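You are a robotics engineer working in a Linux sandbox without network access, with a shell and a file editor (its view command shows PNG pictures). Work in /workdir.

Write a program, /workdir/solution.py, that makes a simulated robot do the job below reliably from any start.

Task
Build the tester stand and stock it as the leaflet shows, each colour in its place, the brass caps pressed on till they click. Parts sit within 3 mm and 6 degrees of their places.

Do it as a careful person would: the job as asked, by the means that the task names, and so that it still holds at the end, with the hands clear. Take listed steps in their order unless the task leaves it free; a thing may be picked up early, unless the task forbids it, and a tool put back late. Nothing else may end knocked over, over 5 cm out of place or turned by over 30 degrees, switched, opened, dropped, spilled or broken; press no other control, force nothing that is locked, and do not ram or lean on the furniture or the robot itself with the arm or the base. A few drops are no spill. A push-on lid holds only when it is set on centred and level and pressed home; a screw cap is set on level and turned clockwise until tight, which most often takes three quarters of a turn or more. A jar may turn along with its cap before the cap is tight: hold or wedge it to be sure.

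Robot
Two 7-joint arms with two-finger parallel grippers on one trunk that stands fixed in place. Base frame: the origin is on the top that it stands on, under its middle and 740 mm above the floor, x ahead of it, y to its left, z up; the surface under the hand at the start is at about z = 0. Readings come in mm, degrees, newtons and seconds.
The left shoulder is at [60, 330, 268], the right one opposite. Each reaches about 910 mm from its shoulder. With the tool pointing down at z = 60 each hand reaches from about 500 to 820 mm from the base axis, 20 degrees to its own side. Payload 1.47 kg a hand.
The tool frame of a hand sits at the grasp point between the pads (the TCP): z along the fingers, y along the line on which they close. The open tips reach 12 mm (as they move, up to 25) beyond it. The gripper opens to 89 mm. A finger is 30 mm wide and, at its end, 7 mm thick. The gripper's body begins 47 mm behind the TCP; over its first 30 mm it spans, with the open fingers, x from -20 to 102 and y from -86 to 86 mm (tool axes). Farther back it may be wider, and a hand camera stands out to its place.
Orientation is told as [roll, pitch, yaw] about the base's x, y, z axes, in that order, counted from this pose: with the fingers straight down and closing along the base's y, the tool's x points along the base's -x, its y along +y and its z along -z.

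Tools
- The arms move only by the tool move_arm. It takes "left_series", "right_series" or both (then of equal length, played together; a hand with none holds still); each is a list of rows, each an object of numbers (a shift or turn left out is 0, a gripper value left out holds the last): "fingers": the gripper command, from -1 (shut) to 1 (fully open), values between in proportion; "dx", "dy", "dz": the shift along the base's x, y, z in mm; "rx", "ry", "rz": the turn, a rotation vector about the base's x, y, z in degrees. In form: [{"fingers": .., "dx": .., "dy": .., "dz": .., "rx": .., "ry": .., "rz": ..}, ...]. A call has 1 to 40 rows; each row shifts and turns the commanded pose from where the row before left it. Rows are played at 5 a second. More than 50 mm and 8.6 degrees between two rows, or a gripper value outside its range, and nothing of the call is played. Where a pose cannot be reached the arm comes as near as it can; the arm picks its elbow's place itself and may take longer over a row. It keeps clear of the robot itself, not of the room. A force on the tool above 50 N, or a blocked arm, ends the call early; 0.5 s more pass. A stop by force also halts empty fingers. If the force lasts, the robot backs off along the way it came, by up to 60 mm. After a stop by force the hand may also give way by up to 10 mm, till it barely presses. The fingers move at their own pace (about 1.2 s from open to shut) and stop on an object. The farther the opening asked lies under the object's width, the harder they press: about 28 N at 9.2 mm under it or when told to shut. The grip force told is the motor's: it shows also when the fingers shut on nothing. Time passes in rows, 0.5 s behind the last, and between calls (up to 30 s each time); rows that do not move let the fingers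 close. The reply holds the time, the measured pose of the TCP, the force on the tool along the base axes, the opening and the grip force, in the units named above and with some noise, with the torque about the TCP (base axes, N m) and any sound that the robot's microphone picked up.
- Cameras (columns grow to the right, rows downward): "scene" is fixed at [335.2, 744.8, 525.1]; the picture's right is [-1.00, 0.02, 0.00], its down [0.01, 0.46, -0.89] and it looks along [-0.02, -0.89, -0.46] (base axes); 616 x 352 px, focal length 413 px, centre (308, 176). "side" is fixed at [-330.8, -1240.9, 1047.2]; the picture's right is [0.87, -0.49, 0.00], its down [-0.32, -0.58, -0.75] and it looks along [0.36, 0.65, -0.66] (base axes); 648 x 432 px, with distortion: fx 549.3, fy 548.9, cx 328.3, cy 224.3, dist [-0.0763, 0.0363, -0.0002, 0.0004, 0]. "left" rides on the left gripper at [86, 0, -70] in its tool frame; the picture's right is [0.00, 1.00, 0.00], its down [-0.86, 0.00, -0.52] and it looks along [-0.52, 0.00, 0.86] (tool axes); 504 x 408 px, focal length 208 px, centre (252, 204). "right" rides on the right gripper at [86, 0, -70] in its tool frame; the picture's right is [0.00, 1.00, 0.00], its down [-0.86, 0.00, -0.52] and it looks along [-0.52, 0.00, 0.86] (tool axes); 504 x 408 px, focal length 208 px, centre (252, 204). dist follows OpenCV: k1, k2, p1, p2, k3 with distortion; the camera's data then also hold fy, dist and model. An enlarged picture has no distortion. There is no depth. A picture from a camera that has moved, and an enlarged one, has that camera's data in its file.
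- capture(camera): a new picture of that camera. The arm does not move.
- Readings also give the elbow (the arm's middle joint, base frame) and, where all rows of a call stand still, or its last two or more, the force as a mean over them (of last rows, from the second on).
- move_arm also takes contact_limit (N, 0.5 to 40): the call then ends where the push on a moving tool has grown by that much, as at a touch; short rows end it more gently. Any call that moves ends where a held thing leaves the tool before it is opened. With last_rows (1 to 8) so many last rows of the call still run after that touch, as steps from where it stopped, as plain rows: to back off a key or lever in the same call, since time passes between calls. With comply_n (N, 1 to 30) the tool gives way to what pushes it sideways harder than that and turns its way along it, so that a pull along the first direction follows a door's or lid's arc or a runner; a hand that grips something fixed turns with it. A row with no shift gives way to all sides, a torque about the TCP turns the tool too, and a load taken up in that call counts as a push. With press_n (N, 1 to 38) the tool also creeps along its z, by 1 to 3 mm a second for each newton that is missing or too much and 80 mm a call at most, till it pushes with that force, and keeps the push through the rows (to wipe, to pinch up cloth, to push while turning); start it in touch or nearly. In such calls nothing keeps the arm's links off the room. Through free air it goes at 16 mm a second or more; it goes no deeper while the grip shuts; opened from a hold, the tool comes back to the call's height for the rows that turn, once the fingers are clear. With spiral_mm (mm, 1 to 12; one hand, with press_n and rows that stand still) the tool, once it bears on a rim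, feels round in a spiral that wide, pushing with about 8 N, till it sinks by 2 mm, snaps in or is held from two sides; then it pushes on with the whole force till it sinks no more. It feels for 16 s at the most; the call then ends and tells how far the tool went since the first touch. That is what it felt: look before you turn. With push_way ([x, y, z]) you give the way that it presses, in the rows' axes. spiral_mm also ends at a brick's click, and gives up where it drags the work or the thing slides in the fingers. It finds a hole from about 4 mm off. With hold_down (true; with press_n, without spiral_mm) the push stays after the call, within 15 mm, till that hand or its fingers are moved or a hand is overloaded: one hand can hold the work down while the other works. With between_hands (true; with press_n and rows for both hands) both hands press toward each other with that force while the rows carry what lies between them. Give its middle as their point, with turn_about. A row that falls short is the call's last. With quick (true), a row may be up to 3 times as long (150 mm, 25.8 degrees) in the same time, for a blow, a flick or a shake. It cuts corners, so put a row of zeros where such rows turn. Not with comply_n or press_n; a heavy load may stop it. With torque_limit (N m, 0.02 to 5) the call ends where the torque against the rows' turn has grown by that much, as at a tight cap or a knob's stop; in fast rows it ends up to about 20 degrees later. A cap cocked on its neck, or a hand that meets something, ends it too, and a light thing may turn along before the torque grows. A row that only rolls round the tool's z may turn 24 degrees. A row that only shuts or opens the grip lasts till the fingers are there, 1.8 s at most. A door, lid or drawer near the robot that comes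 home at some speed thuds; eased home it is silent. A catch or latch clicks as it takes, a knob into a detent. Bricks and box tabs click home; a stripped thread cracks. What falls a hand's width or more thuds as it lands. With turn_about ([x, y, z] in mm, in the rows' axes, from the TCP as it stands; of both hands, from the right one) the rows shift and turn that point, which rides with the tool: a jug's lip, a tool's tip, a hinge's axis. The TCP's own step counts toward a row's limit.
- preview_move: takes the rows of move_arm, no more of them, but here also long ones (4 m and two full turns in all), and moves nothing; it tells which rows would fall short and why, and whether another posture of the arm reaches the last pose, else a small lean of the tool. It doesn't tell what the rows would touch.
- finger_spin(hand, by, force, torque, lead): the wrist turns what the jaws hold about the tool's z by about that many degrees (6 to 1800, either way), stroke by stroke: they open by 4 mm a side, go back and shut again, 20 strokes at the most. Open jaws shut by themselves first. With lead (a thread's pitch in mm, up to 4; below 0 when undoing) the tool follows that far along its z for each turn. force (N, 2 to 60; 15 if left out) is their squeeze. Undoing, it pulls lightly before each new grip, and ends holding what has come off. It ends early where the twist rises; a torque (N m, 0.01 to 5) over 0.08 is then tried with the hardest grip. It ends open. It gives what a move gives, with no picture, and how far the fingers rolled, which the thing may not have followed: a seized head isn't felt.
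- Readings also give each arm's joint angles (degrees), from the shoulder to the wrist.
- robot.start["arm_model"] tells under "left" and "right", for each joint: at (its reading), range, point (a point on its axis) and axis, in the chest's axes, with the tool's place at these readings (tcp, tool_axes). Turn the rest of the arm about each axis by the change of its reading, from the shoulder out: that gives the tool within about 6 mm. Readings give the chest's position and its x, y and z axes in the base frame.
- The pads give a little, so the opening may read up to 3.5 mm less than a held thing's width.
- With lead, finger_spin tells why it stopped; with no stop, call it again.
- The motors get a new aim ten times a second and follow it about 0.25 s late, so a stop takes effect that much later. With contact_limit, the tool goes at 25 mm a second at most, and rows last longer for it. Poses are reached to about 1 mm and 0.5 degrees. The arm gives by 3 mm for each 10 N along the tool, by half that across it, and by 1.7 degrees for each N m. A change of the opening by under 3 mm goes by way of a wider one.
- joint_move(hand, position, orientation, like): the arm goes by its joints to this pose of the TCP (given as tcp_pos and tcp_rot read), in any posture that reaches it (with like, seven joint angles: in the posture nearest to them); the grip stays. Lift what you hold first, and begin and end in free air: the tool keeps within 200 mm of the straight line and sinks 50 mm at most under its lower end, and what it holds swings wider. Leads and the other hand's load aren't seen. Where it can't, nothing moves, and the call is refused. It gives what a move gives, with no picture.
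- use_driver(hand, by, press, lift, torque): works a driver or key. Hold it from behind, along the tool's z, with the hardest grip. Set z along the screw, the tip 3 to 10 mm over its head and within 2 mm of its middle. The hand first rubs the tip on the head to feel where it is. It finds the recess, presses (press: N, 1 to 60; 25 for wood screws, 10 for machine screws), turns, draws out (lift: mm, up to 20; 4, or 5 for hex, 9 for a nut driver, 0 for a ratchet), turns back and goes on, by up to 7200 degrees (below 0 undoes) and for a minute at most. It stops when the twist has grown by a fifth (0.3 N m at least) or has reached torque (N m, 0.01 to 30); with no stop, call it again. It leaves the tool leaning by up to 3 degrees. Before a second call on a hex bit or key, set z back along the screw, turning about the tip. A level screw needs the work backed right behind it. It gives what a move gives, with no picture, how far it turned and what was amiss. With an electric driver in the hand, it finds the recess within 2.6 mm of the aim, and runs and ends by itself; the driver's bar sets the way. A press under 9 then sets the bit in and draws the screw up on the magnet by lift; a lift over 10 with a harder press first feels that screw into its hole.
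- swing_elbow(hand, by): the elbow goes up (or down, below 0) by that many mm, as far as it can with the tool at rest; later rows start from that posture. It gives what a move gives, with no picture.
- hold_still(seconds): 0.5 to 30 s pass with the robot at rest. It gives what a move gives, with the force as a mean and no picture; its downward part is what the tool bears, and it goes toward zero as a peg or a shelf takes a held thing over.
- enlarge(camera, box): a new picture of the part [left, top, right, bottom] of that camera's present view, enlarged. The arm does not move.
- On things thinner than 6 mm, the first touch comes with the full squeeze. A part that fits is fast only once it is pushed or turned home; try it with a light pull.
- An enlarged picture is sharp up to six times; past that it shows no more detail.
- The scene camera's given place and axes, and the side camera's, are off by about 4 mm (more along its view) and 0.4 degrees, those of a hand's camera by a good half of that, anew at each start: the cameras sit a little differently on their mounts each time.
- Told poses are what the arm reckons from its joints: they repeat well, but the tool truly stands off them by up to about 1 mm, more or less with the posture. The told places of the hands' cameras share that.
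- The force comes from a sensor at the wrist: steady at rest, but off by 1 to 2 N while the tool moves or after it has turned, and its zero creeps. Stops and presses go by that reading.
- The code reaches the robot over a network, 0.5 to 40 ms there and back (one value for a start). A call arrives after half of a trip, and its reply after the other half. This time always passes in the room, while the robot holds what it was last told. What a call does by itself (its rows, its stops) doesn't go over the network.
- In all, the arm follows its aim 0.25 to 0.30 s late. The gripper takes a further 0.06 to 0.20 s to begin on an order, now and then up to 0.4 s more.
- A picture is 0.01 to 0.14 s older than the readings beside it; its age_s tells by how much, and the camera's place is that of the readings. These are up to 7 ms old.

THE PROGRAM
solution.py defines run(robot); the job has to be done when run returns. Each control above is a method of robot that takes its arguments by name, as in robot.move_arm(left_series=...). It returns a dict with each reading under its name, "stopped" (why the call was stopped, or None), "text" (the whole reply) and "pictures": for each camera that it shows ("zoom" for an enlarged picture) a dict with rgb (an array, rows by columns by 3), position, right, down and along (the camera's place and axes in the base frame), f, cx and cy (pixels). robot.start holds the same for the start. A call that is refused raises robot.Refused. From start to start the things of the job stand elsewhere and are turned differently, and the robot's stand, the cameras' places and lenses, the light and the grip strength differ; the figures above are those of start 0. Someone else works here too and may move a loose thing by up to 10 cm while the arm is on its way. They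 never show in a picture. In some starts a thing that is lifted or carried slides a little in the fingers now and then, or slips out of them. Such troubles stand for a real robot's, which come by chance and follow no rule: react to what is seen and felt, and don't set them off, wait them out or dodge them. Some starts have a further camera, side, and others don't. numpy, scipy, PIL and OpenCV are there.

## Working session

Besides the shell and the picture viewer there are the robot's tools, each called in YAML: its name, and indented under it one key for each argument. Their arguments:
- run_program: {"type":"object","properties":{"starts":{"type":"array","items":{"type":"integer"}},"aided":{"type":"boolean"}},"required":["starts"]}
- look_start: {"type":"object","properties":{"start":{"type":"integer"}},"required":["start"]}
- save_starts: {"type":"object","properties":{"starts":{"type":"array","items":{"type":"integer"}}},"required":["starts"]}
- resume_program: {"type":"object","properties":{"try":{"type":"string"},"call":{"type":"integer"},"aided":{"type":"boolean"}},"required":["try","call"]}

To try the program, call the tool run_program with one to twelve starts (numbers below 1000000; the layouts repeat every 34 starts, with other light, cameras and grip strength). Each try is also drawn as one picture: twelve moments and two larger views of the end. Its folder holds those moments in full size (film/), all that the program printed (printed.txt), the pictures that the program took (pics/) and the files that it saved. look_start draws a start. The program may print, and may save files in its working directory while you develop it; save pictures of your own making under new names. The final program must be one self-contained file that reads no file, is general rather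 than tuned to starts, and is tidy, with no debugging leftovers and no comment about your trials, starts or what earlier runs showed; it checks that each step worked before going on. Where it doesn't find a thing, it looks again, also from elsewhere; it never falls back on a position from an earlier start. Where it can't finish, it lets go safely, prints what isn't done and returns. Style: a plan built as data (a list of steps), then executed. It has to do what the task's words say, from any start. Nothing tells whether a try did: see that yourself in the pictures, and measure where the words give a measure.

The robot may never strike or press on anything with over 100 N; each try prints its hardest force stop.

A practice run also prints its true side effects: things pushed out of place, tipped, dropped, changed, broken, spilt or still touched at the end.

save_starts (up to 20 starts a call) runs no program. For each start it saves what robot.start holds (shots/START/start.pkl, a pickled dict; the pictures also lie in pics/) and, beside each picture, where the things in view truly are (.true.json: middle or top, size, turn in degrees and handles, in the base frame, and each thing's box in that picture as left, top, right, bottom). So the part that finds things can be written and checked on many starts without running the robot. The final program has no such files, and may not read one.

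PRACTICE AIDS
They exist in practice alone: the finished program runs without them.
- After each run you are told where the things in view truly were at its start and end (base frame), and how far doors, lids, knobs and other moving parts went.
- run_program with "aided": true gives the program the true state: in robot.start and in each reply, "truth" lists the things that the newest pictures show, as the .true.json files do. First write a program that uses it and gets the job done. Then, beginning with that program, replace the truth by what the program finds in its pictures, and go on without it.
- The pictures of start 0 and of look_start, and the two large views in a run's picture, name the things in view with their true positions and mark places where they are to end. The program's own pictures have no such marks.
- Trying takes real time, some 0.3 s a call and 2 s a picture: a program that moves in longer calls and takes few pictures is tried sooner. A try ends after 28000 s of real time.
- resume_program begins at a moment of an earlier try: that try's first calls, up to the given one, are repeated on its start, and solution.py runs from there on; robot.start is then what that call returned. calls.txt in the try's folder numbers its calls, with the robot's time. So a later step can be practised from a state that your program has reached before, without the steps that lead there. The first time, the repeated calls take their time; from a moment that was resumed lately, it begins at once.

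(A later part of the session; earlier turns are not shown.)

run_program:
  starts: [102,103,104,105,106,107,109,110,112,114]
  aided: true

```text
start 102: the program ran to its end; ended at 859 s after 436 calls; force stops 0; side effects: none; picture: runs/033_start102/film.png
truly, at the start (base frame, mm): tester stand base middle [292.0, -267.0, 13.0], turned -7.0 degrees; shelf cheek middle [235.0, -494.0, 49.0], turned -91.0 degrees; forked post middle [455.0, -499.0, 120.0], turned -91.0 degrees; shelf cheek middle [320.0, -496.0, 49.0], turned -91.0 degrees; forked post middle [456.0, -444.0, 120.0], turned -91.0 degrees; bottle shelf middle [274.0, -684.0, 16.0], turned 28.0 degrees; header sign middle [338.0, -551.0, 35.0], turned -1.0 degrees; purple serum tester middle [268.0, 249.0, 48.0], turned 44.0 degrees; purple cream tester middle [310.0, -96.0, 20.0], turned 43.0 degrees; purple name plate middle [331.0, -438.0, 26.0], turned -91.0 degrees; pink serum tester middle [337.0, 105.0, 57.0], turned -32.0 degrees; pink cream tester middle [261.0, -15.0, 29.0], turned -43.0 degrees; pink name plate middle [221.0, -436.0, 26.0], turned -91.0 degrees; green serum tester middle [442.0, -114.0, 48.0], turned 42.0 degrees; green cream tester middle [405.0, 253.0, 20.0], turned 35.0 degrees; green name plate middle [386.0, -440.0, 26.0], turned -91.0 degrees
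truly, at the end (base frame, mm): tester stand base middle [292.0, -267.0, 13.0], turned -7.0 degrees; shelf cheek middle [235.0, -494.0, 49.0], turned -91.0 degrees; forked post middle [455.0, -500.0, 120.0], turned -91.0 degrees; shelf cheek middle [320.0, -496.0, 49.0], turned -91.0 degrees; forked post middle [456.0, -445.0, 120.0], turned -91.0 degrees; bottle shelf middle [274.0, -684.0, 16.0], turned 28.0 degrees; header sign middle [339.0, -552.0, 35.0], turned -1.0 degrees; purple serum tester middle [268.0, 249.0, 48.0], turned 44.0 degrees; purple cream tester middle [310.0, -96.0, 20.0], turned 43.0 degrees; purple name plate middle [191.0, -327.0, 27.0], turned -7.0 degrees; pink serum tester middle [337.0, 105.0, 57.0], turned -32.0 degrees; pink cream tester middle [261.0, -15.0, 29.0], turned -43.0 degrees; pink name plate middle [253.0, -335.0, 27.0], turned -6.0 degrees; green serum tester middle [442.0, -114.0, 48.0], turned 42.0 degrees; green cream tester middle [405.0, 253.0, 20.0], turned 35.0 degrees; green name plate middle [540.0, -326.0, 2.0], turned 45.0 degrees
94 purple name plate at -93 mm: the purple name plate slipped out of the fingers
182 purple name plate at -93 mm: the purple name plate does not go in
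233 pink name plate at -31 mm: the pink name plate slipped out of the fingers
317 green name plate at +31 mm: the green name plate slipped out of the fingers
349 green name plate at +31 mm: the green name plate has moved
363 green name plate at +31 mm: the green name plate has moved
399 green name plate at +31 mm: the jaws missed the green name plate
436 Not done: cheek at -132 mm; cheek at +132 mm; shelf at +0 mm; purple serum bottle at -93 mm; pink serum bottle at -31 mm; green serum bottle at +31 mm; yellow serum bottle at +93 mm; purple cream jar at -93 mm; pink cream jar at -31 mm; green cream jar at +31 mm; yellow cream jar at +93 mm; green name plate at +31 mm; yellow name plate at +93 mm; forked post at -110 mm; forked post at +110 mm; header sign at +0 mm; brass cap at -110 mm; brass cap at +110 mm

start 103: the program ran to its end; ended at 609 s after 309 calls; force stops 0; side effects: none; picture: runs/033_start103/film.png
truly, at the start (base frame, mm): tester stand base middle [280.0, -220.0, 13.0], turned -90.0 degrees; shelf cheek middle [240.0, -495.0, 49.0], turned -90.0 degrees; forked post middle [460.0, -495.0, 120.0], turned -90.0 degrees; shelf cheek middle [325.0, -495.0, 49.0], turned -90.0 degrees; forked post middle [460.0, -440.0, 120.0], turned -90.0 degrees; bottle shelf middle [402.0, -681.0, 16.0], turned 14.0 degrees; header sign middle [345.0, -550.0, 35.0], turned 0.0 degrees; purple serum tester middle [117.0, 65.0, 48.0], turned -59.0 degrees; purple cream tester middle [142.0, -38.0, 20.0], turned 125.0 degrees; purple name plate middle [335.0, -437.0, 26.0], turned -90.0 degrees; pink serum tester middle [330.0, 288.0, 48.0], turned -73.0 degrees; pink cream tester middle [406.0, -26.0, 29.0], turned -19.0 degrees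; pink name plate middle [225.0, -437.0, 26.0], turned -90.0 degrees; green serum tester middle [66.0, -88.0, 48.0], turned 1.0 degrees; green cream tester middle [347.0, 157.0, 29.0], turned -104.0 degrees; green name plate middle [390.0, -437.0, 26.0], turned -90.0 degrees
truly, at the end (base frame, mm): tester stand base middle [280.0, -220.0, 13.0], turned -90.0 degrees; shelf cheek middle [461.0, -302.0, 40.0], turned -135.0 degrees; forked post middle [460.0, -495.0, 120.0], turned -90.0 degrees; shelf cheek middle [325.0, -495.0, 49.0], turned -90.0 degrees; forked post middle [460.0, -440.0, 120.0], turned -90.0 degrees; bottle shelf middle [402.0, -681.0, 16.0], turned 14.0 degrees; header sign middle [345.0, -550.0, 35.0], turned 0.0 degrees; purple serum tester middle [117.0, 65.0, 48.0], turned -59.0 degrees; purple cream tester middle [142.0, -38.0, 20.0], turned 125.0 degrees; purple name plate middle [208.0, -127.0, 27.0], turned -90.0 degrees; pink serum tester middle [330.0, 288.0, 48.0], turned -73.0 degrees; pink cream tester middle [406.0, -26.0, 29.0], turned -19.0 degrees; pink name plate middle [560.0, -361.0, 2.0], turned 135.0 degrees; green serum tester middle [66.0, -88.0, 48.0], turned 1.0 degrees; green cream tester middle [347.0, 157.0, 29.0], turned -104.0 degrees; green name plate middle [208.0, -251.0, 27.0], turned -90.0 degrees
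55 purple name plate at -93 mm: the purple name plate slipped out of the fingers
99 pink name plate at -31 mm: the pink name plate slipped out of the fingers
120 pink name plate at -31 mm: the cheek slipped out of the fingers
165 pink name plate at -31 mm: the pink name plate is not where it was
200 green name plate at +31 mm: the green name plate slipped out of the fingers
259 pink name plate at -31 mm: the pink name plate slipped out of the fingers
309 Not done: cheek at -132 mm; cheek at +132 mm; shelf at +0 mm; purple serum bottle at -93 mm; pink serum bottle at -31 mm; green serum bottle at +31 mm; yellow serum bottle at +93 mm; purple cream jar at -93 mm; pink cream jar at -31 mm; green cream jar at +31 mm; yellow cream jar at +93 mm; pink name plate at -31 mm; yellow name plate at +93 mm; forked post at -110 mm; forked post at +110 mm; header sign at +0 mm; brass cap at -110 mm; brass cap at +110 mm

start 104: the program ran to its end; ended at 702 s after 383 calls; force stops 0; side effects: none; picture: runs/033_start104/film.png
truly, at the start (base frame, mm): tester stand base middle [415.0, -183.0, 13.0], turned 179.0 degrees; shelf cheek middle [240.0, -395.0, 49.0], turned -90.0 degrees; forked post middle [460.0, -395.0, 120.0], turned -90.0 degrees; shelf cheek middle [325.0, -395.0, 49.0], turned -90.0 degrees; forked post middle [460.0, -340.0, 120.0], turned -90.0 degrees; bottle shelf middle [378.0, -636.0, 10.0], turned -26.0 degrees; header sign middle [345.0, -450.0, 35.0], turned 0.0 degrees; purple serum tester middle [211.0, 157.0, 57.0], turned 77.0 degrees; purple cream tester middle [118.0, 193.0, 20.0], turned -121.0 degrees; purple name plate middle [335.0, -337.0, 26.0], turned -90.0 degrees; pink serum tester middle [234.0,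 262.0, 57.0], turned 72.0 degrees; pink cream tester middle [132.0, -61.0, 20.0], turned 107.0 degrees; pink name plate middle [225.0, -337.0, 26.0], turned -90.0 degrees; green serum tester middle [191.0, 90.0, 57.0], turned -29.0 degrees; green cream tester middle [429.0, 144.0, 29.0], turned 85.0 degrees; green name plate middle [390.0, -337.0, 26.0], turned -90.0 degrees
truly, at the end (base frame, mm): tester stand base middle [415.0, -183.0, 13.0], turned 179.0 degrees; shelf cheek middle [240.0, -395.0, 49.0], turned -90.0 degrees; forked post middle [460.0, -395.0, 120.0], turned -90.0 degrees; shelf cheek middle [325.0, -395.0, 49.0], turned -90.0 degrees; forked post middle [460.0, -340.0, 120.0], turned -90.0 degrees; bottle shelf middle [378.0, -636.0, 10.0], turned -26.0 degrees; header sign middle [345.0, -450.0, 35.0], turned 0.0 degrees; purple serum tester middle [211.0, 157.0, 57.0], turned 77.0 degrees; purple cream tester middle [118.0, 193.0, 20.0], turned -121.0 degrees; purple name plate middle [510.0, -113.0, 27.0], turned -1.0 degrees; pink serum tester middle [234.0, 262.0, 57.0], turned 72.0 degrees; pink cream tester middle [132.0, -61.0, 20.0], turned 107.0 degrees; pink name plate middle [448.0, -112.0, 27.0], turned -1.0 degrees; green serum tester middle [191.0, 90.0, 57.0], turned -29.0 degrees; green cream tester middle [429.0, 144.0, 29.0], turned 85.0 degrees; green name plate middle [159.0, -636.0, 17.0], turned 90.0 degrees
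52 purple name plate at -93 mm: the purple name plate slipped out of the fingers
109 purple name plate at -93 mm: the jaws missed the purple name plate
195 pink name plate at -31 mm: the pink name plate slipped out of the fingers
290 pink name plate at -31 mm: the pink name plate does not go in
349 green name plate at +31 mm: the green name plate slipped out of the fingers
383 Not done: cheek at -132 mm; cheek at +132 mm; shelf at +0 mm; purple serum bottle at -93 mm; pink serum bottle at -31 mm; green serum bottle at +31 mm; yellow serum bottle at +93 mm; purple cream jar at -93 mm; pink cream jar at -31 mm; green cream jar at +31 mm; yellow cream jar at +93 mm; green name plate at +31 mm; yellow name plate at +93 mm; forked post at -110 mm; forked post at +110 mm; header sign at +0 mm; brass cap at -110 mm; brass cap at +110 mm

start 105: the program ran to its end; ended at 549 s after 297 calls; force stops 0; side effects: none; picture: runs/033_start105/film.png
truly, at the start (base frame, mm): tester stand base middle [222.0, -107.0, 13.0], turned -95.0 degrees; shelf cheek middle [211.0, -392.0, 49.0], turned -94.0 degrees; forked post middle [430.0, -407.0, 120.0], turned -94.0 degrees; shelf cheek middle [296.0, -398.0, 49.0], turned -94.0 degrees; forked post middle [434.0, -352.0, 120.0], turned -94.0 degrees; bottle shelf middle [214.0, -515.0, 19.0], turned -5.0 degrees; header sign middle [312.0, -454.0, 35.0], turned -4.0 degrees; purple serum tester middle [155.0, 196.0, 57.0], turned 148.0 degrees; purple cream tester middle [34.0, 166.0, 20.0], turned -25.0 degrees; purple name plate middle [310.0, -341.0, 26.0], turned -94.0 degrees; pink serum tester middle [418.0, 354.0, 15.0], turned -180.0 degrees; pink cream tester middle [377.0, -112.0, 20.0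], turned -4.0 degrees; pink name plate middle [200.0, -333.0, 26.0], turned -94.0 degrees; green serum tester middle [438.0, -185.0, 48.0], turned 103.0 degrees; green cream tester middle [243.0, 174.0, 29.0], turned 143.0 degrees; green name plate middle [364.0, -344.0, 26.0], turned -94.0 degrees
truly, at the end (base frame, mm): tester stand base middle [222.0, -107.0, 13.0], turned -95.0 degrees; shelf cheek middle [211.0, -392.0, 49.0], turned -94.0 degrees; forked post middle [431.0, -407.0, 120.0], turned -94.0 degrees; shelf cheek middle [296.0, -398.0, 49.0], turned -94.0 degrees; forked post middle [434.0, -352.0, 120.0], turned -94.0 degrees; bottle shelf middle [215.0, -515.0, 19.0], turned -5.0 degrees; header sign middle [312.0, -454.0, 35.0], turned -4.0 degrees; purple serum tester middle [155.0, 196.0, 57.0], turned 148.0 degrees; purple cream tester middle [34.0, 166.0, 20.0], turned -25.0 degrees; purple name plate middle [159.0, -9.0, 27.0], turned 85.0 degrees; pink serum tester middle [418.0, 354.0, 15.0], turned -180.0 degrees; pink cream tester middle [377.0, -112.0, 20.0], turned -4.0 degrees; pink name plate middle [153.0, -70.0, 27.0], turned 85.0 degrees; green serum tester middle [438.0, -185.0, 48.0], turned 103.0 degrees; green cream tester middle [243.0, 174.0, 29.0], turned 143.0 degrees; green name plate middle [148.0, -132.0, 27.0], turned -95.0 degrees
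56 purple name plate at -93 mm: the purple name plate slipped out of the fingers
106 purple name plate at -93 mm: the purple name plate does not go in
158 pink name plate at -31 mm: the hand does not get down to the pink name plate
165 pink name plate at -31 mm: the hand does not get down to the pink name plate
178 pink name plate at -31 mm: the pink name plate slipped out of the fingers
215 green name plate at +31 mm: the green name plate slipped out of the fingers
297 Not done: cheek at -132 mm; cheek at +132 mm; shelf at +0 mm; purple serum bottle at -93 mm; pink serum bottle at -31 mm; green serum bottle at +31 mm; yellow serum bottle at +93 mm; purple cream jar at -93 mm; pink cream jar at -31 mm; green cream jar at +31 mm; yellow cream jar at +93 mm; yellow name plate at +93 mm; forked post at -110 mm; forked post at +110 mm; header sign at +0 mm; brass cap at -110 mm; brass cap at +110 mm

start 106: the program ran to its end; ended at 376 s after 200 calls; force stops 0; side effects: none; picture: runs/033_start106/film.png
truly, at the start (base frame, mm): tester stand base middle [228.0, -71.0, 13.0], turned -92.0 degrees; shelf cheek middle [194.0, -343.0, 49.0], turned -95.0 degrees; forked post middle [413.0, -361.0, 120.0], turned -95.0 degrees; shelf cheek middle [279.0, -350.0, 49.0], turned -95.0 degrees; forked post middle [418.0, -306.0, 120.0], turned -95.0 degrees; bottle shelf middle [283.0, -575.0, 15.0], turned 21.0 degrees; header sign middle [294.0, -406.0, 35.0], turned -5.0 degrees; purple serum tester middle [274.0, 229.0, 57.0], turned 162.0 degrees; purple cream tester middle [92.0, 76.0, 20.0], turned -3.0 degrees; purple name plate middle [294.0, -293.0, 26.0], turned -95.0 degrees; pink serum tester middle [334.0, 334.0, 57.0], turned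 19.0 degrees; pink cream tester middle [270.0, 304.0, 29.0], turned 79.0 degrees; green serum tester middle [348.0, 173.0, 57.0], turned 92.0 degrees; green cream tester middle [196.0, 302.0, 29.0], turned -160.0 degrees; green name plate middle [348.0, -297.0, 26.0], turned -95.0 degrees; yellow serum tester middle [103.0, 157.0, 48.0], turned -59.0 degrees
truly, at the end (base frame, mm): tester stand base middle [228.0, -71.0, 13.0], turned -92.0 degrees; shelf cheek middle [194.0, -342.0, 49.0], turned -94.0 degrees; forked post middle [413.0, -361.0, 120.0], turned -95.0 degrees; shelf cheek middle [279.0, -350.0, 49.0], turned -95.0 degrees; forked post middle [418.0, -306.0, 120.0], turned -95.0 degrees; bottle shelf middle [283.0, -575.0, 15.0], turned 21.0 degrees; header sign middle [294.0, -406.0, 35.0], turned -5.0 degrees; purple serum tester middle [274.0, 229.0, 57.0], turned 162.0 degrees; purple cream tester middle [92.0, 76.0, 20.0], turned -3.0 degrees; purple name plate middle [159.0, 24.0, 27.0], turned 88.0 degrees; pink serum tester middle [334.0, 334.0, 57.0], turned 19.0 degrees; pink cream tester middle [270.0, 304.0, 29.0], turned 79.0 degrees; pink name plate middle [157.0, -38.0, 27.0], turned -92.0 degrees; green serum tester middle [348.0, 173.0, 57.0], turned 92.0 degrees; green cream tester middle [196.0, 302.0, 29.0], turned -160.0 degrees; green name plate middle [156.0, -100.0, 27.0], turned -92.0 degrees
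56 purple name plate at -93 mm: the purple name plate slipped out of the fingers
99 pink name plate at -31 mm: the pink name plate slipped out of the fingers
152 green name plate at +31 mm: the green name plate slipped out of the fingers
200 Not done: cheek at -132 mm; cheek at +132 mm; shelf at +0 mm; purple serum bottle at -93 mm; pink serum bottle at -31 mm; green serum bottle at +31 mm; yellow serum bottle at +93 mm; purple cream jar at -93 mm; pink cream jar at -31 mm; green cream jar at +31 mm; yellow cream jar at +93 mm; yellow name plate at +93 mm; forked post at -110 mm; forked post at +110 mm; header sign at +0 mm; brass cap at -110 mm; brass cap at +110 mm

start 107: the program ran to its end; ended at 375 s after 192 calls; force stops 0; side effects: none; picture: runs/033_start107/film.png
truly, at the start (base frame, mm): tester stand base middle [262.0, -122.0, 13.0], turned -90.0 degrees; shelf cheek middle [240.0, -395.0, 49.0], turned -90.0 degrees; forked post middle [460.0, -395.0, 120.0], turned -90.0 degrees; shelf cheek middle [325.0, -395.0, 49.0], turned -90.0 degrees; forked post middle [460.0, -340.0, 120.0], turned -90.0 degrees; bottle shelf middle [377.0, -566.0, 17.0], turned -24.0 degrees; header sign middle [345.0, -450.0, 35.0], turned 0.0 degrees; purple serum tester middle [328.0, 198.0, 57.0], turned 125.0 degrees; purple cream tester middle [225.0, 415.0, 20.0], turned -7.0 degrees; purple name plate middle [335.0, -337.0, 26.0], turned -90.0 degrees; pink serum tester middle [352.0, 357.0, 48.0], turned 72.0 degrees; pink cream tester middle [367.0, 95.0, 29.0], turned -115.0 degrees; pink name plate middle [225.0, -337.0, 26.0], turned -90.0 degrees; green serum tester middle [561.0, -167.0, 48.0], turned 38.0 degrees; green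 cream tester middle [139.0, 75.0, 20.0], turned -162.0 degrees; green name plate middle [390.0, -337.0, 26.0], turned -90.0 degrees
truly, at the end (base frame, mm): tester stand base middle [262.0, -122.0, 13.0], turned -90.0 degrees; shelf cheek middle [240.0, -395.0, 49.0], turned -90.0 degrees; forked post middle [460.0, -395.0, 120.0], turned -90.0 degrees; shelf cheek middle [325.0, -395.0, 49.0], turned -90.0 degrees; forked post middle [460.0, -340.0, 120.0], turned -90.0 degrees; bottle shelf middle [377.0, -566.0, 17.0], turned -24.0 degrees; header sign middle [345.0, -450.0, 35.0], turned 0.0 degrees; purple serum tester middle [328.0, 198.0, 57.0], turned 125.0 degrees; purple cream tester middle [225.0, 415.0, 20.0], turned -7.0 degrees; purple name plate middle [189.0, -29.0, 27.0], turned 90.0 degrees; pink serum tester middle [352.0, 357.0, 48.0], turned 72.0 degrees; pink cream tester middle [367.0, 95.0, 29.0], turned -115.0 degrees; pink name plate middle [190.0, -92.0, 27.0], turned -90.0 degrees; green serum tester middle [561.0, -167.0, 48.0], turned 38.0 degrees; green cream tester middle [139.0, 75.0, 20.0], turned -162.0 degrees; green name plate middle [190.0, -153.0, 27.0], turned -89.0 degrees
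55 purple name plate at -93 mm: the purple name plate slipped out of the fingers
99 pink name plate at -31 mm: the pink name plate slipped out of the fingers
146 green name plate at +31 mm: the green name plate slipped out of the fingers
192 Not done: cheek at -132 mm; cheek at +132 mm; shelf at +0 mm; purple serum bottle at -93 mm; pink serum bottle at -31 mm; green serum bottle at +31 mm; yellow serum bottle at +93 mm; purple cream jar at -93 mm; pink cream jar at -31 mm; green cream jar at +31 mm; yellow cream jar at +93 mm; yellow name plate at +93 mm; forked post at -110 mm; forked post at +110 mm; header sign at +0 mm; brass cap at -110 mm; brass cap at +110 mm

start 109: the program ran to its end; ended at 359 s after 192 calls; force stops 0; side effects: none; picture: runs/033_start109/film.png
truly, at the start (base frame, mm): tester stand base middle [219.0, -110.0, 13.0], turned 8.0 degrees; shelf cheek middle [234.0, -394.0, 49.0], turned -91.0 degrees; forked post middle [454.0, -398.0, 120.0], turned -91.0 degrees; shelf cheek middle [319.0, -395.0, 49.0], turned -91.0 degrees; forked post middle [455.0, -343.0, 120.0], turned -91.0 degrees; bottle shelf middle [382.0, -543.0, 19.0], turned -165.0 degrees; header sign middle [338.0, -451.0, 35.0], turned -1.0 degrees; purple serum tester middle [495.0, 190.0, 39.0], turned -91.0 degrees; purple cream tester middle [357.0, 68.0, 29.0], turned 9.0 degrees; purple name plate middle [330.0, -338.0, 26.0], turned -91.0 degrees; pink serum tester middle [378.0, 135.0, 57.0], turned 76.0 degrees; pink cream tester middle [523.0, -121.0, 20.0], turned 49.0 degrees; pink name plate middle [220.0, -335.0, 26.0], turned -91.0 degrees; green serum tester middle [424.0, -17.0, 48.0], turned 121.0 degrees; green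 cream tester middle [343.0, 344.0, 20.0], turned 110.0 degrees; green name plate middle [385.0, -339.0, 26.0], turned -91.0 degrees
truly, at the end (base frame, mm): tester stand base middle [219.0, -110.0, 13.0], turned 8.0 degrees; shelf cheek middle [234.0, -394.0, 49.0], turned -91.0 degrees; forked post middle [454.0, -398.0, 120.0], turned -91.0 degrees; shelf cheek middle [319.0, -395.0, 49.0], turned -91.0 degrees; forked post middle [455.0, -343.0, 120.0], turned -91.0 degrees; bottle shelf middle [382.0, -543.0, 19.0], turned -165.0 degrees; header sign middle [338.0, -451.0, 35.0], turned -1.0 degrees; purple serum tester middle [495.0, 190.0, 39.0], turned -91.0 degrees; purple cream tester middle [357.0, 68.0, 29.0], turned 9.0 degrees; purple name plate middle [137.0, -194.0, 27.0], turned -172.0 degrees; pink serum tester middle [378.0, 135.0, 57.0], turned 76.0 degrees; pink cream tester middle [523.0, -121.0, 20.0], turned 49.0 degrees; pink name plate middle [199.0, -185.0, 27.0], turned -172.0 degrees; green serum tester middle [424.0, -17.0, 48.0], turned 121.0 degrees; green cream tester middle [343.0, 344.0, 20.0], turned 110.0 degrees; green name plate middle [260.0, -177.0, 27.0], turned -172.0 degrees
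57 purple name plate at -93 mm: the purple name plate slipped out of the fingers
102 pink name plate at -31 mm: the pink name plate slipped out of the fingers
145 green name plate at +31 mm: the green name plate slipped out of the fingers
192 Not done: cheek at -132 mm; cheek at +132 mm; shelf at +0 mm; purple serum bottle at -93 mm; pink serum bottle at -31 mm; green serum bottle at +31 mm; yellow serum bottle at +93 mm; purple cream jar at -93 mm; pink cream jar at -31 mm; green cream jar at +31 mm; yellow cream jar at +93 mm; yellow name plate at +93 mm; forked post at -110 mm; forked post at +110 mm; header sign at +0 mm; brass cap at -110 mm; brass cap at +110 mm

start 110: the program ran to its end; ended at 369 s after 196 calls; force stops 0; side effects: none; picture: runs/033_start110/film.png
truly, at the start (base frame, mm): tester stand base middle [270.0, 184.0, 13.0], turned -93.0 degrees; shelf cheek middle [240.0, -95.0, 49.0], turned -90.0 degrees; forked post middle [460.0, -95.0, 120.0], turned -90.0 degrees; shelf cheek middle [325.0, -95.0, 49.0], turned -90.0 degrees; forked post middle [460.0, -40.0, 120.0], turned -90.0 degrees; bottle shelf middle [434.0, -328.0, 10.0], turned -16.0 degrees; header sign middle [345.0, -150.0, 35.0], turned 0.0 degrees; purple serum tester middle [223.0, 407.0, 57.0], turned 136.0 degrees; purple cream tester middle [141.0, 555.0, 20.0], turned 37.0 degrees; purple name plate middle [335.0, -37.0, 26.0], turned -90.0 degrees; pink serum tester middle [405.0, 202.0, 48.0], turned -149.0 degrees; pink cream tester middle [378.0, 519.0, 29.0], turned -105.0 degrees; pink name plate middle [225.0, -37.0, 26.0], turned -90.0 degrees; green serum tester middle [472.0, 678.0, 48.0], turned 175.0 degrees; green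 cream tester middle [237.0, 509.0, 29.0], turned 116.0 degrees; green name plate middle [390.0, -37.0, 26.0], turned -90.0 degrees
truly, at the end (base frame, mm): tester stand base middle [270.0, 184.0, 13.0], turned -93.0 degrees; shelf cheek middle [240.0, -95.0, 49.0], turned -90.0 degrees; forked post middle [460.0, -95.0, 120.0], turned -90.0 degrees; shelf cheek middle [325.0, -95.0, 49.0], turned -90.0 degrees; forked post middle [460.0, -40.0, 120.0], turned -90.0 degrees; bottle shelf middle [434.0, -328.0, 10.0], turned -16.0 degrees; header sign middle [345.0, -150.0, 35.0], turned 0.0 degrees; purple serum tester middle [223.0, 407.0, 57.0], turned 136.0 degrees; purple cream tester middle [141.0, 555.0, 20.0], turned 37.0 degrees; purple name plate middle [204.0, 282.0, 27.0], turned 87.0 degrees; pink serum tester middle [405.0, 202.0, 48.0], turned -149.0 degrees; pink cream tester middle [378.0, 519.0, 29.0], turned -105.0 degrees; pink name plate middle [200.0, 219.0, 27.0], turned 87.0 degrees; green serum tester middle [472.0, 678.0, 48.0], turned 175.0 degrees; green cream tester middle [237.0, 509.0, 29.0], turned 116.0 degrees; green name plate middle [197.0, 158.0, 27.0], turned 87.0 degrees
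52 purple name plate at -93 mm: the purple name plate slipped out of the fingers
101 pink name plate at -31 mm: the pink name plate slipped out of the fingers
146 green name plate at +31 mm: the green name plate slipped out of the fingers
196 Not done: cheek at -132 mm; cheek at +132 mm; shelf at +0 mm; purple serum bottle at -93 mm; pink serum bottle at -31 mm; green serum bottle at +31 mm; yellow serum bottle at +93 mm; purple cream jar at -93 mm; pink cream jar at -31 mm; green cream jar at +31 mm; yellow cream jar at +93 mm; yellow name plate at +93 mm; forked post at -110 mm; forked post at +110 mm; header sign at +0 mm; brass cap at -110 mm; brass cap at +110 mm

start 112: the program ran to its end; ended at 568 s after 283 calls; force stops 0; side effects: none; picture: runs/033_start112/film.png
truly, at the start (base frame, mm): tester stand base middle [280.0, -120.0, 13.0], turned -90.0 degrees; shelf cheek middle [249.0, -395.0, 49.0], turned -92.0 degrees; forked post middle [469.0, -401.0, 120.0], turned -92.0 degrees; shelf cheek middle [334.0, -397.0, 49.0], turned -92.0 degrees; forked post middle [470.0, -346.0, 120.0], turned -92.0 degrees; bottle shelf middle [441.0, -578.0, 17.0], turned -144.0 degrees; header sign middle [352.0, -453.0, 35.0], turned -2.0 degrees; purple serum tester middle [146.0, 35.0, 48.0], turned 159.0 degrees; purple cream tester middle [209.0, 131.0, 29.0], turned 26.0 degrees; purple name plate middle [345.0, -339.0, 26.0], turned -92.0 degrees; pink serum tester middle [406.0, 352.0, 48.0], turned -70.0 degrees; pink cream tester middle [434.0, 22.0, 20.0], turned 178.0 degrees; pink name plate middle [235.0, -337.0, 26.0], turned -92.0 degrees; green serum tester middle [417.0, -179.0, 48.0], turned 24.0 degrees; green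 cream tester middle [363.0, 280.0, 29.0], turned -173.0 degrees; green name plate middle [400.0, -341.0, 26.0], turned -92.0 degrees
truly, at the end (base frame, mm): tester stand base middle [280.0, -120.0, 13.0], turned -90.0 degrees; shelf cheek middle [249.0, -396.0, 49.0], turned -91.0 degrees; forked post middle [469.0, -401.0, 120.0], turned -91.0 degrees; shelf cheek middle [334.0, -398.0, 49.0], turned -92.0 degrees; forked post middle [470.0, -346.0, 120.0], turned -91.0 degrees; bottle shelf middle [442.0, -579.0, 17.0], turned -144.0 degrees; header sign middle [352.0, -454.0, 35.0], turned -1.0 degrees; purple serum tester middle [146.0, 35.0, 48.0], turned 159.0 degrees; purple cream tester middle [209.0, 131.0, 29.0], turned 26.0 degrees; purple name plate middle [208.0, -26.0, 27.0], turned -90.0 degrees; pink serum tester middle [406.0, 352.0, 48.0], turned -70.0 degrees; pink cream tester middle [434.0, 22.0, 20.0], turned 178.0 degrees; pink name plate middle [208.0, -89.0, 27.0], turned -90.0 degrees; green serum tester middle [417.0, -179.0, 48.0], turned 24.0 degrees; green cream tester middle [363.0, 280.0, 29.0], turned -173.0 degrees; green name plate middle [400.0, -342.0, 26.0], turned -91.0 degrees
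54 purple name plate at -93 mm: the purple name plate slipped out of the fingers
90 purple name plate at -93 mm: the purple name plate is not where it was
195 pink name plate at -31 mm: the pink name plate slipped out of the fingers
214 pink name plate at -31 mm: the hand does not get down to the pink name plate
283 Not done: cheek at -132 mm; cheek at +132 mm; shelf at +0 mm; purple serum bottle at -93 mm; pink serum bottle at -31 mm; green serum bottle at +31 mm; yellow serum bottle at +93 mm; purple cream jar at -93 mm; pink cream jar at -31 mm; green cream jar at +31 mm; yellow cream jar at +93 mm; green name plate at +31 mm; yellow name plate at +93 mm; forked post at -110 mm; forked post at +110 mm; header sign at +0 mm; brass cap at -110 mm; brass cap at +110 mm

start 114: the program ran to its end; ended at 563 s after 291 calls; force stops 0; side effects: none; picture: runs/033_start114/film.png
truly, at the start (base frame, mm): tester stand base middle [237.0, -28.0, 13.0], turned 139.0 degrees; shelf cheek middle [240.0, -295.0, 49.0], turned -90.0 degrees; forked post middle [460.0, -295.0, 120.0], turned -90.0 degrees; shelf cheek middle [325.0, -295.0, 49.0], turned -90.0 degrees; forked post middle [460.0, -240.0, 120.0], turned -90.0 degrees; bottle shelf middle [285.0, -482.0, 15.0], turned -168.0 degrees; header sign middle [345.0, -350.0, 35.0], turned 0.0 degrees; purple serum tester middle [398.0, 466.0, 48.0], turned 31.0 degrees; purple cream tester middle [208.0, 349.0, 29.0], turned -116.0 degrees; purple name plate middle [335.0, -237.0, 26.0], turned -90.0 degrees; pink serum tester middle [315.0, 279.0, 57.0], turned 172.0 degrees; pink cream tester middle [273.0, 177.0, 29.0], turned 161.0 degrees; pink name plate middle [225.0, -237.0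, 26.0], turned -90.0 degrees; green serum tester middle [538.0, -19.0, 48.0], turned 112.0 degrees; green cream tester middle [282.0, 461.0, 20.0], turned -45.0 degrees; green name plate middle [390.0, -237.0, 26.0], turned -90.0 degrees
truly, at the end (base frame, mm): tester stand base middle [237.0, -28.0, 13.0], turned 139.0 degrees; shelf cheek middle [240.0, -295.0, 49.0], turned -90.0 degrees; forked post middle [460.0, -295.0, 120.0], turned -90.0 degrees; shelf cheek middle [325.0, -295.0, 49.0], turned -90.0 degrees; forked post middle [460.0, -240.0, 120.0], turned -90.0 degrees; bottle shelf middle [285.0, -482.0, 15.0], turned -168.0 degrees; header sign middle [345.0, -350.0, 35.0], turned 0.0 degrees; purple serum tester middle [398.0, 466.0, 48.0], turned 31.0 degrees; purple cream tester middle [208.0, 349.0, 29.0], turned -116.0 degrees; purple name plate middle [355.0, -35.0, 27.0], turned -41.0 degrees; pink serum tester middle [315.0, 279.0, 57.0], turned 172.0 degrees; pink cream tester middle [273.0, 177.0, 29.0], turned 161.0 degrees; pink name plate middle [308.0, 6.0, 27.0], turned 139.0 degrees; green serum tester middle [538.0, -19.0, 48.0], turned 112.0 degrees; green cream tester middle [282.0, 461.0, 20.0], turned -45.0 degrees; green name plate middle [261.0, 47.0, 27.0], turned -41.0 degrees
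54 purple name plate at -93 mm: the purple name plate slipped out of the fingers
102 pink name plate at -31 mm: the pink name plate slipped out of the fingers
120 pink name plate at -31 mm: the pink name plate is not where it was
200 green name plate at +31 mm: the green name plate slipped out of the fingers
291 Not done: cheek at -132 mm; cheek at +132 mm; shelf at +0 mm; purple serum bottle at -93 mm; pink serum bottle at -31 mm; green serum bottle at +31 mm; yellow serum bottle at +93 mm; purple cream jar at -93 mm; pink cream jar at -31 mm; green cream jar at +31 mm; yellow cream jar at +93 mm; yellow name plate at +93 mm; forked post at -110 mm; forked post at +110 mm; header sign at +0 mm; brass cap at -110 mm; brass cap at +110 mm
```

```bash
cd /workdir; for s in 102 103 104 105 112 114; do echo == $s; grep -E '##|EXAMINED|DRAG|PROP|PICK|SINK|STOPPED' runs/033_start$s/log.txt | grep -v 'slipped\|Not done' | sed 's/ name plate//g; s/ calls.*//' | cut -c1-4,10-105 | grep -vE 'PICK.* 2[56]\.\] tilt 0 .*27\.\] tilt 0|SINK.*mm True' ; done
```

```text
== 102
 106 EXAMINED purple ([330.0, -439.0, 27.0], 9)
 106 PICK purple [ 330. -439.   27.] tilt 8 right 4.5 w4 lean -30 to [ 192. -329.   27.] tilt 0
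 130 SINK purple at -93 mm False proud 16.5
 146 SINK purple at -93 mm False proud 15.8
 162 SINK purple at -93 mm False proud 17.1
 179 SINK purple at -93 mm False proud 15.3
 182 ## purple at -93 mm: the purple does not go in
 201 EXAMINED purple ([537.0, -329.0, 18.0], 0)
 201 PICK purple [ 537. -329.   18.] tilt 0 right 3.8 w42 lean -45 to [ 191. -328.   28.] tilt 0
 222 PICK pink [ 223. -437.   26.] tilt 0 right 4.5 w4 lean -15 to [ 254. -334.   28.] tilt 0
 245 EXAMINED pink ([231.0, -441.0, 18.0], 96)
 245 PICK pink [ 231. -441.   18.] tilt 96 right 2.9 w34 lean 0 to [ 540. -325.    2.] tilt 89
 265 PICK pink [ 540. -328.   11.] tilt 89 right 4.9 w42 lean 60 to [ 560. -685.   17.] tilt 0
 284 PICK pink [ 560. -685.   17.] tilt 0 right 1.5 w42 lean 30 to [ 254. -334.   28.] tilt 0
 347 EXAMINED green ([388.0, -421.0, 19.0], 84)
 347 PICK green [ 388. -421.   19.] tilt 84 right 2.6 w34 lean 0 to [ 540. -325.    2.] tilt 89
 349 ## green at +31 mm: the green has moved
 361 EXAMINED green ([389.0, -421.0, 17.0], 88)
 361 PICK green [ 389. -421.   17.] tilt 87 right 3.0 w34 lean -29 to [ 540. -325.    2.] tilt 89
 363 ## green at +31 mm: the green has moved
 391 EXAMINED green ([388.0, -422.0, 19.0], 83)
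 391 PICK green [ 388. -422.   19.] tilt 83 right 3.2 w34 lean 0 to [ 540. -325.    2.] tilt 89
 399 ## green at +31 mm: the jaws missed the green
 415 EXAMINED green ([381.0, -391.0, 6.0], 78)
 415 PICK green [ 381. -391.    6.] tilt 78 right 4.0 w42 lean -82 to [ 540. -325.    2.] tilt 89
== 103
  68 EXAMINED purple ([338.0, -435.0, 30.0], 17)
  68 PICK purple [ 338. -435.   30.] tilt 17 right 4.0 w4 lean 8 to [ 208. -127.   27.] tilt 0
 111 EXAMINED pink ([246.0, -447.0, 16.0], 107)
 111 PICK cheek [ 239. -495.   49.] tilt 0 right 1.0 w50 lean 0 to [ 460. -301.   40.] tilt 0
 124 PICK cheek [ 240. -495.   49.] tilt 0 right 0.7 w50 lean 8 to [ 460. -301.   40.] tilt 0
 141 PICK pink [ 246. -447.   16.] tilt 106 right 2.4 w42 lean 90 to [ 560. -241.    2.] tilt 89
 161 PICK pink [ 562. -241.    2.] tilt 90 right 2.6 w34 lean 8 to [ 560. -361.    2.] tilt 89
 165 ## pink at -31 mm: the pink is not where it was
 214 EXAMINED green ([389.0, -440.0, 33.0], 74)
 214 PICK green [ 389. -440.   33.] tilt 73 right 8.9 w4 lean 52 to [ 208. -251.   27.] tilt 0
 250 EXAMINED pink ([562.0, -325.0, 2.0], 90)
 250 PICK pink [ 562. -325.    2.] tilt 89 right 2.8 w42 lean -90 to [ 560. -241.    2.] tilt 89
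 259    STOPPED move_arm stopped in row 8 (right hand): the held thing left the tool; the commanded 
 272 EXAMINED pink ([559.0, -327.0, 2.0], 90)
 272 PICK pink [ 559. -327.    2.] tilt 89 right 3.1 w34 lean 29 to [ 560. -241.    2.] tilt 89
 290 PICK pink [ 559. -238.   11.] tilt 90 right 3.4 w34 lean 0 to [ 560. -361.    2.] tilt 89
== 104
  64 EXAMINED purple ([319.0, -332.0, 16.0], 104)
  64 PICK purple [ 319. -332.   16.] tilt 103 right 6.4 w42 lean -90 to [ 160. -637.    2.] tilt 89
  82 PICK purple [ 160. -639.    2.] tilt 90 right 3.8 w34 lean 22 to [ 160. -197.    2.] tilt 89
 101 PICK purple [ 161. -198.   11.] tilt 89 right 3.6 w34 lean 22 to [220. -37.   2.] tilt 89
 109 ## purple at -93 mm: the jaws missed the purple
 121 EXAMINED purple ([163.0, -197.0, 3.0], 90)
 121 PICK purple [ 163. -197.    3.] tilt 90 right 4.2 w34 lean -51 to [220. -37.   2.] tilt 89
 139 PICK purple [216. -33.  11.] tilt 90 left 6.8 w42 lean 60 to [420. 363.  17.] tilt 0
 161 PICK purple [420. 363.  17.] tilt 0 left 0.4 w42 lean 0 to [ 510. -113.   27.] tilt 0
 207 EXAMINED pink ([224.0, -337.0, 26.0], 0)
 234 SINK pink at -31 mm False proud 3.6
 251 SINK pink at -31 mm False proud 3.9
 269 SINK pink at -31 mm False proud 3.1
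 286 SINK pink at -31 mm False proud 3.5
 290 ## pink at -31 mm: the pink does not go in
 311 EXAMINED pink ([419.0, -17.0, 18.0], 0)
 311 PICK pink [419. -17.  18.] tilt 0 left 1.1 w42 lean 0 to [ 449. -112.   27.] tilt 0
 365 EXAMINED green ([390.0, -337.0, 27.0], 180)
 365 PICK green [ 390. -337.   27.] tilt 179 right 4.5 w42 lean 165 to [ 160. -637.   17.] tilt 179
== 105
  68 EXAMINED purple ([307.0, -340.0, 26.0], 13)
  68 PICK purple [ 307. -340.   26.] tilt 12 left 4.3 w4 lean 8 to [158.  -9.  27.] tilt 0
 106 ## purple at -93 mm: the purple does not go in
 128 EXAMINED purple ([398.0, -14.0, 17.0], 0)
 128 PICK purple [398. -14.  17.] tilt 0 left 1.2 w42 lean 0 to [158.  -8.  27.] tilt 0
 158 ## pink at -31 mm: the hand does not get down to the pink
 165 ## pink at -31 mm: the hand does not get down to the pink
 231 EXAMINED green ([362.0, -343.0, 29.0], 18)
 231 PICK green [ 362. -343.   29.] tilt 17 left 1.1 w42 lean 0 to [ 148. -132.   27.] tilt 0
 265 EXAMINED pink ([203.0, -338.0, 30.0], 18)
 265 PICK pink [ 203. -338.   30.] tilt 18 right 1.9 w42 lean 15 to [153. -70.  27.] tilt 0
== 112
  66 EXAMINED purple ([330.0, -336.0, 18.0], 104)
  66 PICK purple [ 330. -336.   18.] tilt 103 right 3.2 w42 lean 105 to [ 560. -239.    2.] tilt 89
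  86 PICK purple [ 559. -239.    2.] tilt 90 right 2.8 w34 lean 0 to [ 520. -119.    2.] tilt 89
  90 ## purple at -93 mm: the purple is not where it was
 102 EXAMINED purple ([472.0, -260.0, 2.0], 90)
 102 PICK purple [ 472. -260.    2.] tilt 89 right 3.2 w34 lean 8 to [ 560. -239.    2.] tilt 89
 121 PICK purple [ 561. -243.   11.] tilt 89 right 3.0 w34 lean 0 to [ 520. -119.    2.] tilt 89
 139 PICK purple [ 517. -119.   11.] tilt 89 right 6.6 w42 lean 60 to [200. 401.  17.] tilt 0
 158 PICK purple [200. 401.  17.] tilt 0 right 2.6 w42 lean -22 to [208. -27.  27.] tilt 0
 209 EXAMINED pink ([231.0, -343.0, 34.0], 71)
 209 PICK pink [ 231. -343.   34.] tilt 71 right 3.0 w34 lean -23 to [ 560. -239.   21.] tilt 89
 214 ## pink at -31 mm: the hand does not get down to the pink
 225 EXAMINED pink ([230.0, -345.0, 34.0], 71)
 225 PICK pink [ 230. -345.   34.] tilt 70 right 3.4 w34 lean 23 to [ 560. -239.   21.] tilt 89
 241 PICK pink [ 559. -237.   25.] tilt 89 right 2.4 w4 lean -82 to [ 520. -119.   21.] tilt 89
 257 PICK pink [ 520. -119.   21.] tilt 90 left 10.8 w4 lean 60 to [208. -90.  27.] tilt 0
== 114
  69 EXAMINED purple ([336.0, -237.0, 26.0], 0)
 116 EXAMINED pink ([239.0, -238.0, 17.0], 110)
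 116 PICK pink [ 239. -238.   17.] tilt 109 right 3.2 w42 lean 82 to [360.  79.   2.] tilt 89
 120 ## pink at -31 mm: the pink is not where it was
 131 EXAMINED pink ([238.0, -238.0, 16.0], 103)
 131 PICK pink [ 238. -238.   16.] tilt 102 right 3.9 w42 lean 82 to [360.  79.   2.] tilt 89
 149 PICK pink [361.  79.   2.] tilt 90 right 7.1 w42 lean 60 to [ 460. -121.   17.] tilt 0
 167 PICK pink [ 460. -122.   17.] tilt 0 left 1.2 w42 lean 0 to [308.   6.  27.] tilt 0
 215 EXAMINED green ([374.0, -235.0, 17.0], 106)
 215 PICK green [ 374. -235.   17.] tilt 106 left 3.0 w34 lean 8 to [ 460. -121.    2.] tilt 89
 236 PICK green [ 461. -124.   11.] tilt 89 left 4.6 w42 lean 60 to [ 460. -121.   17.] tilt 0
 256 PICK green [ 460. -123.   17.] tilt 0 left 0.5 w42 lean 0 to [260.  47.  27.] tilt 0
```

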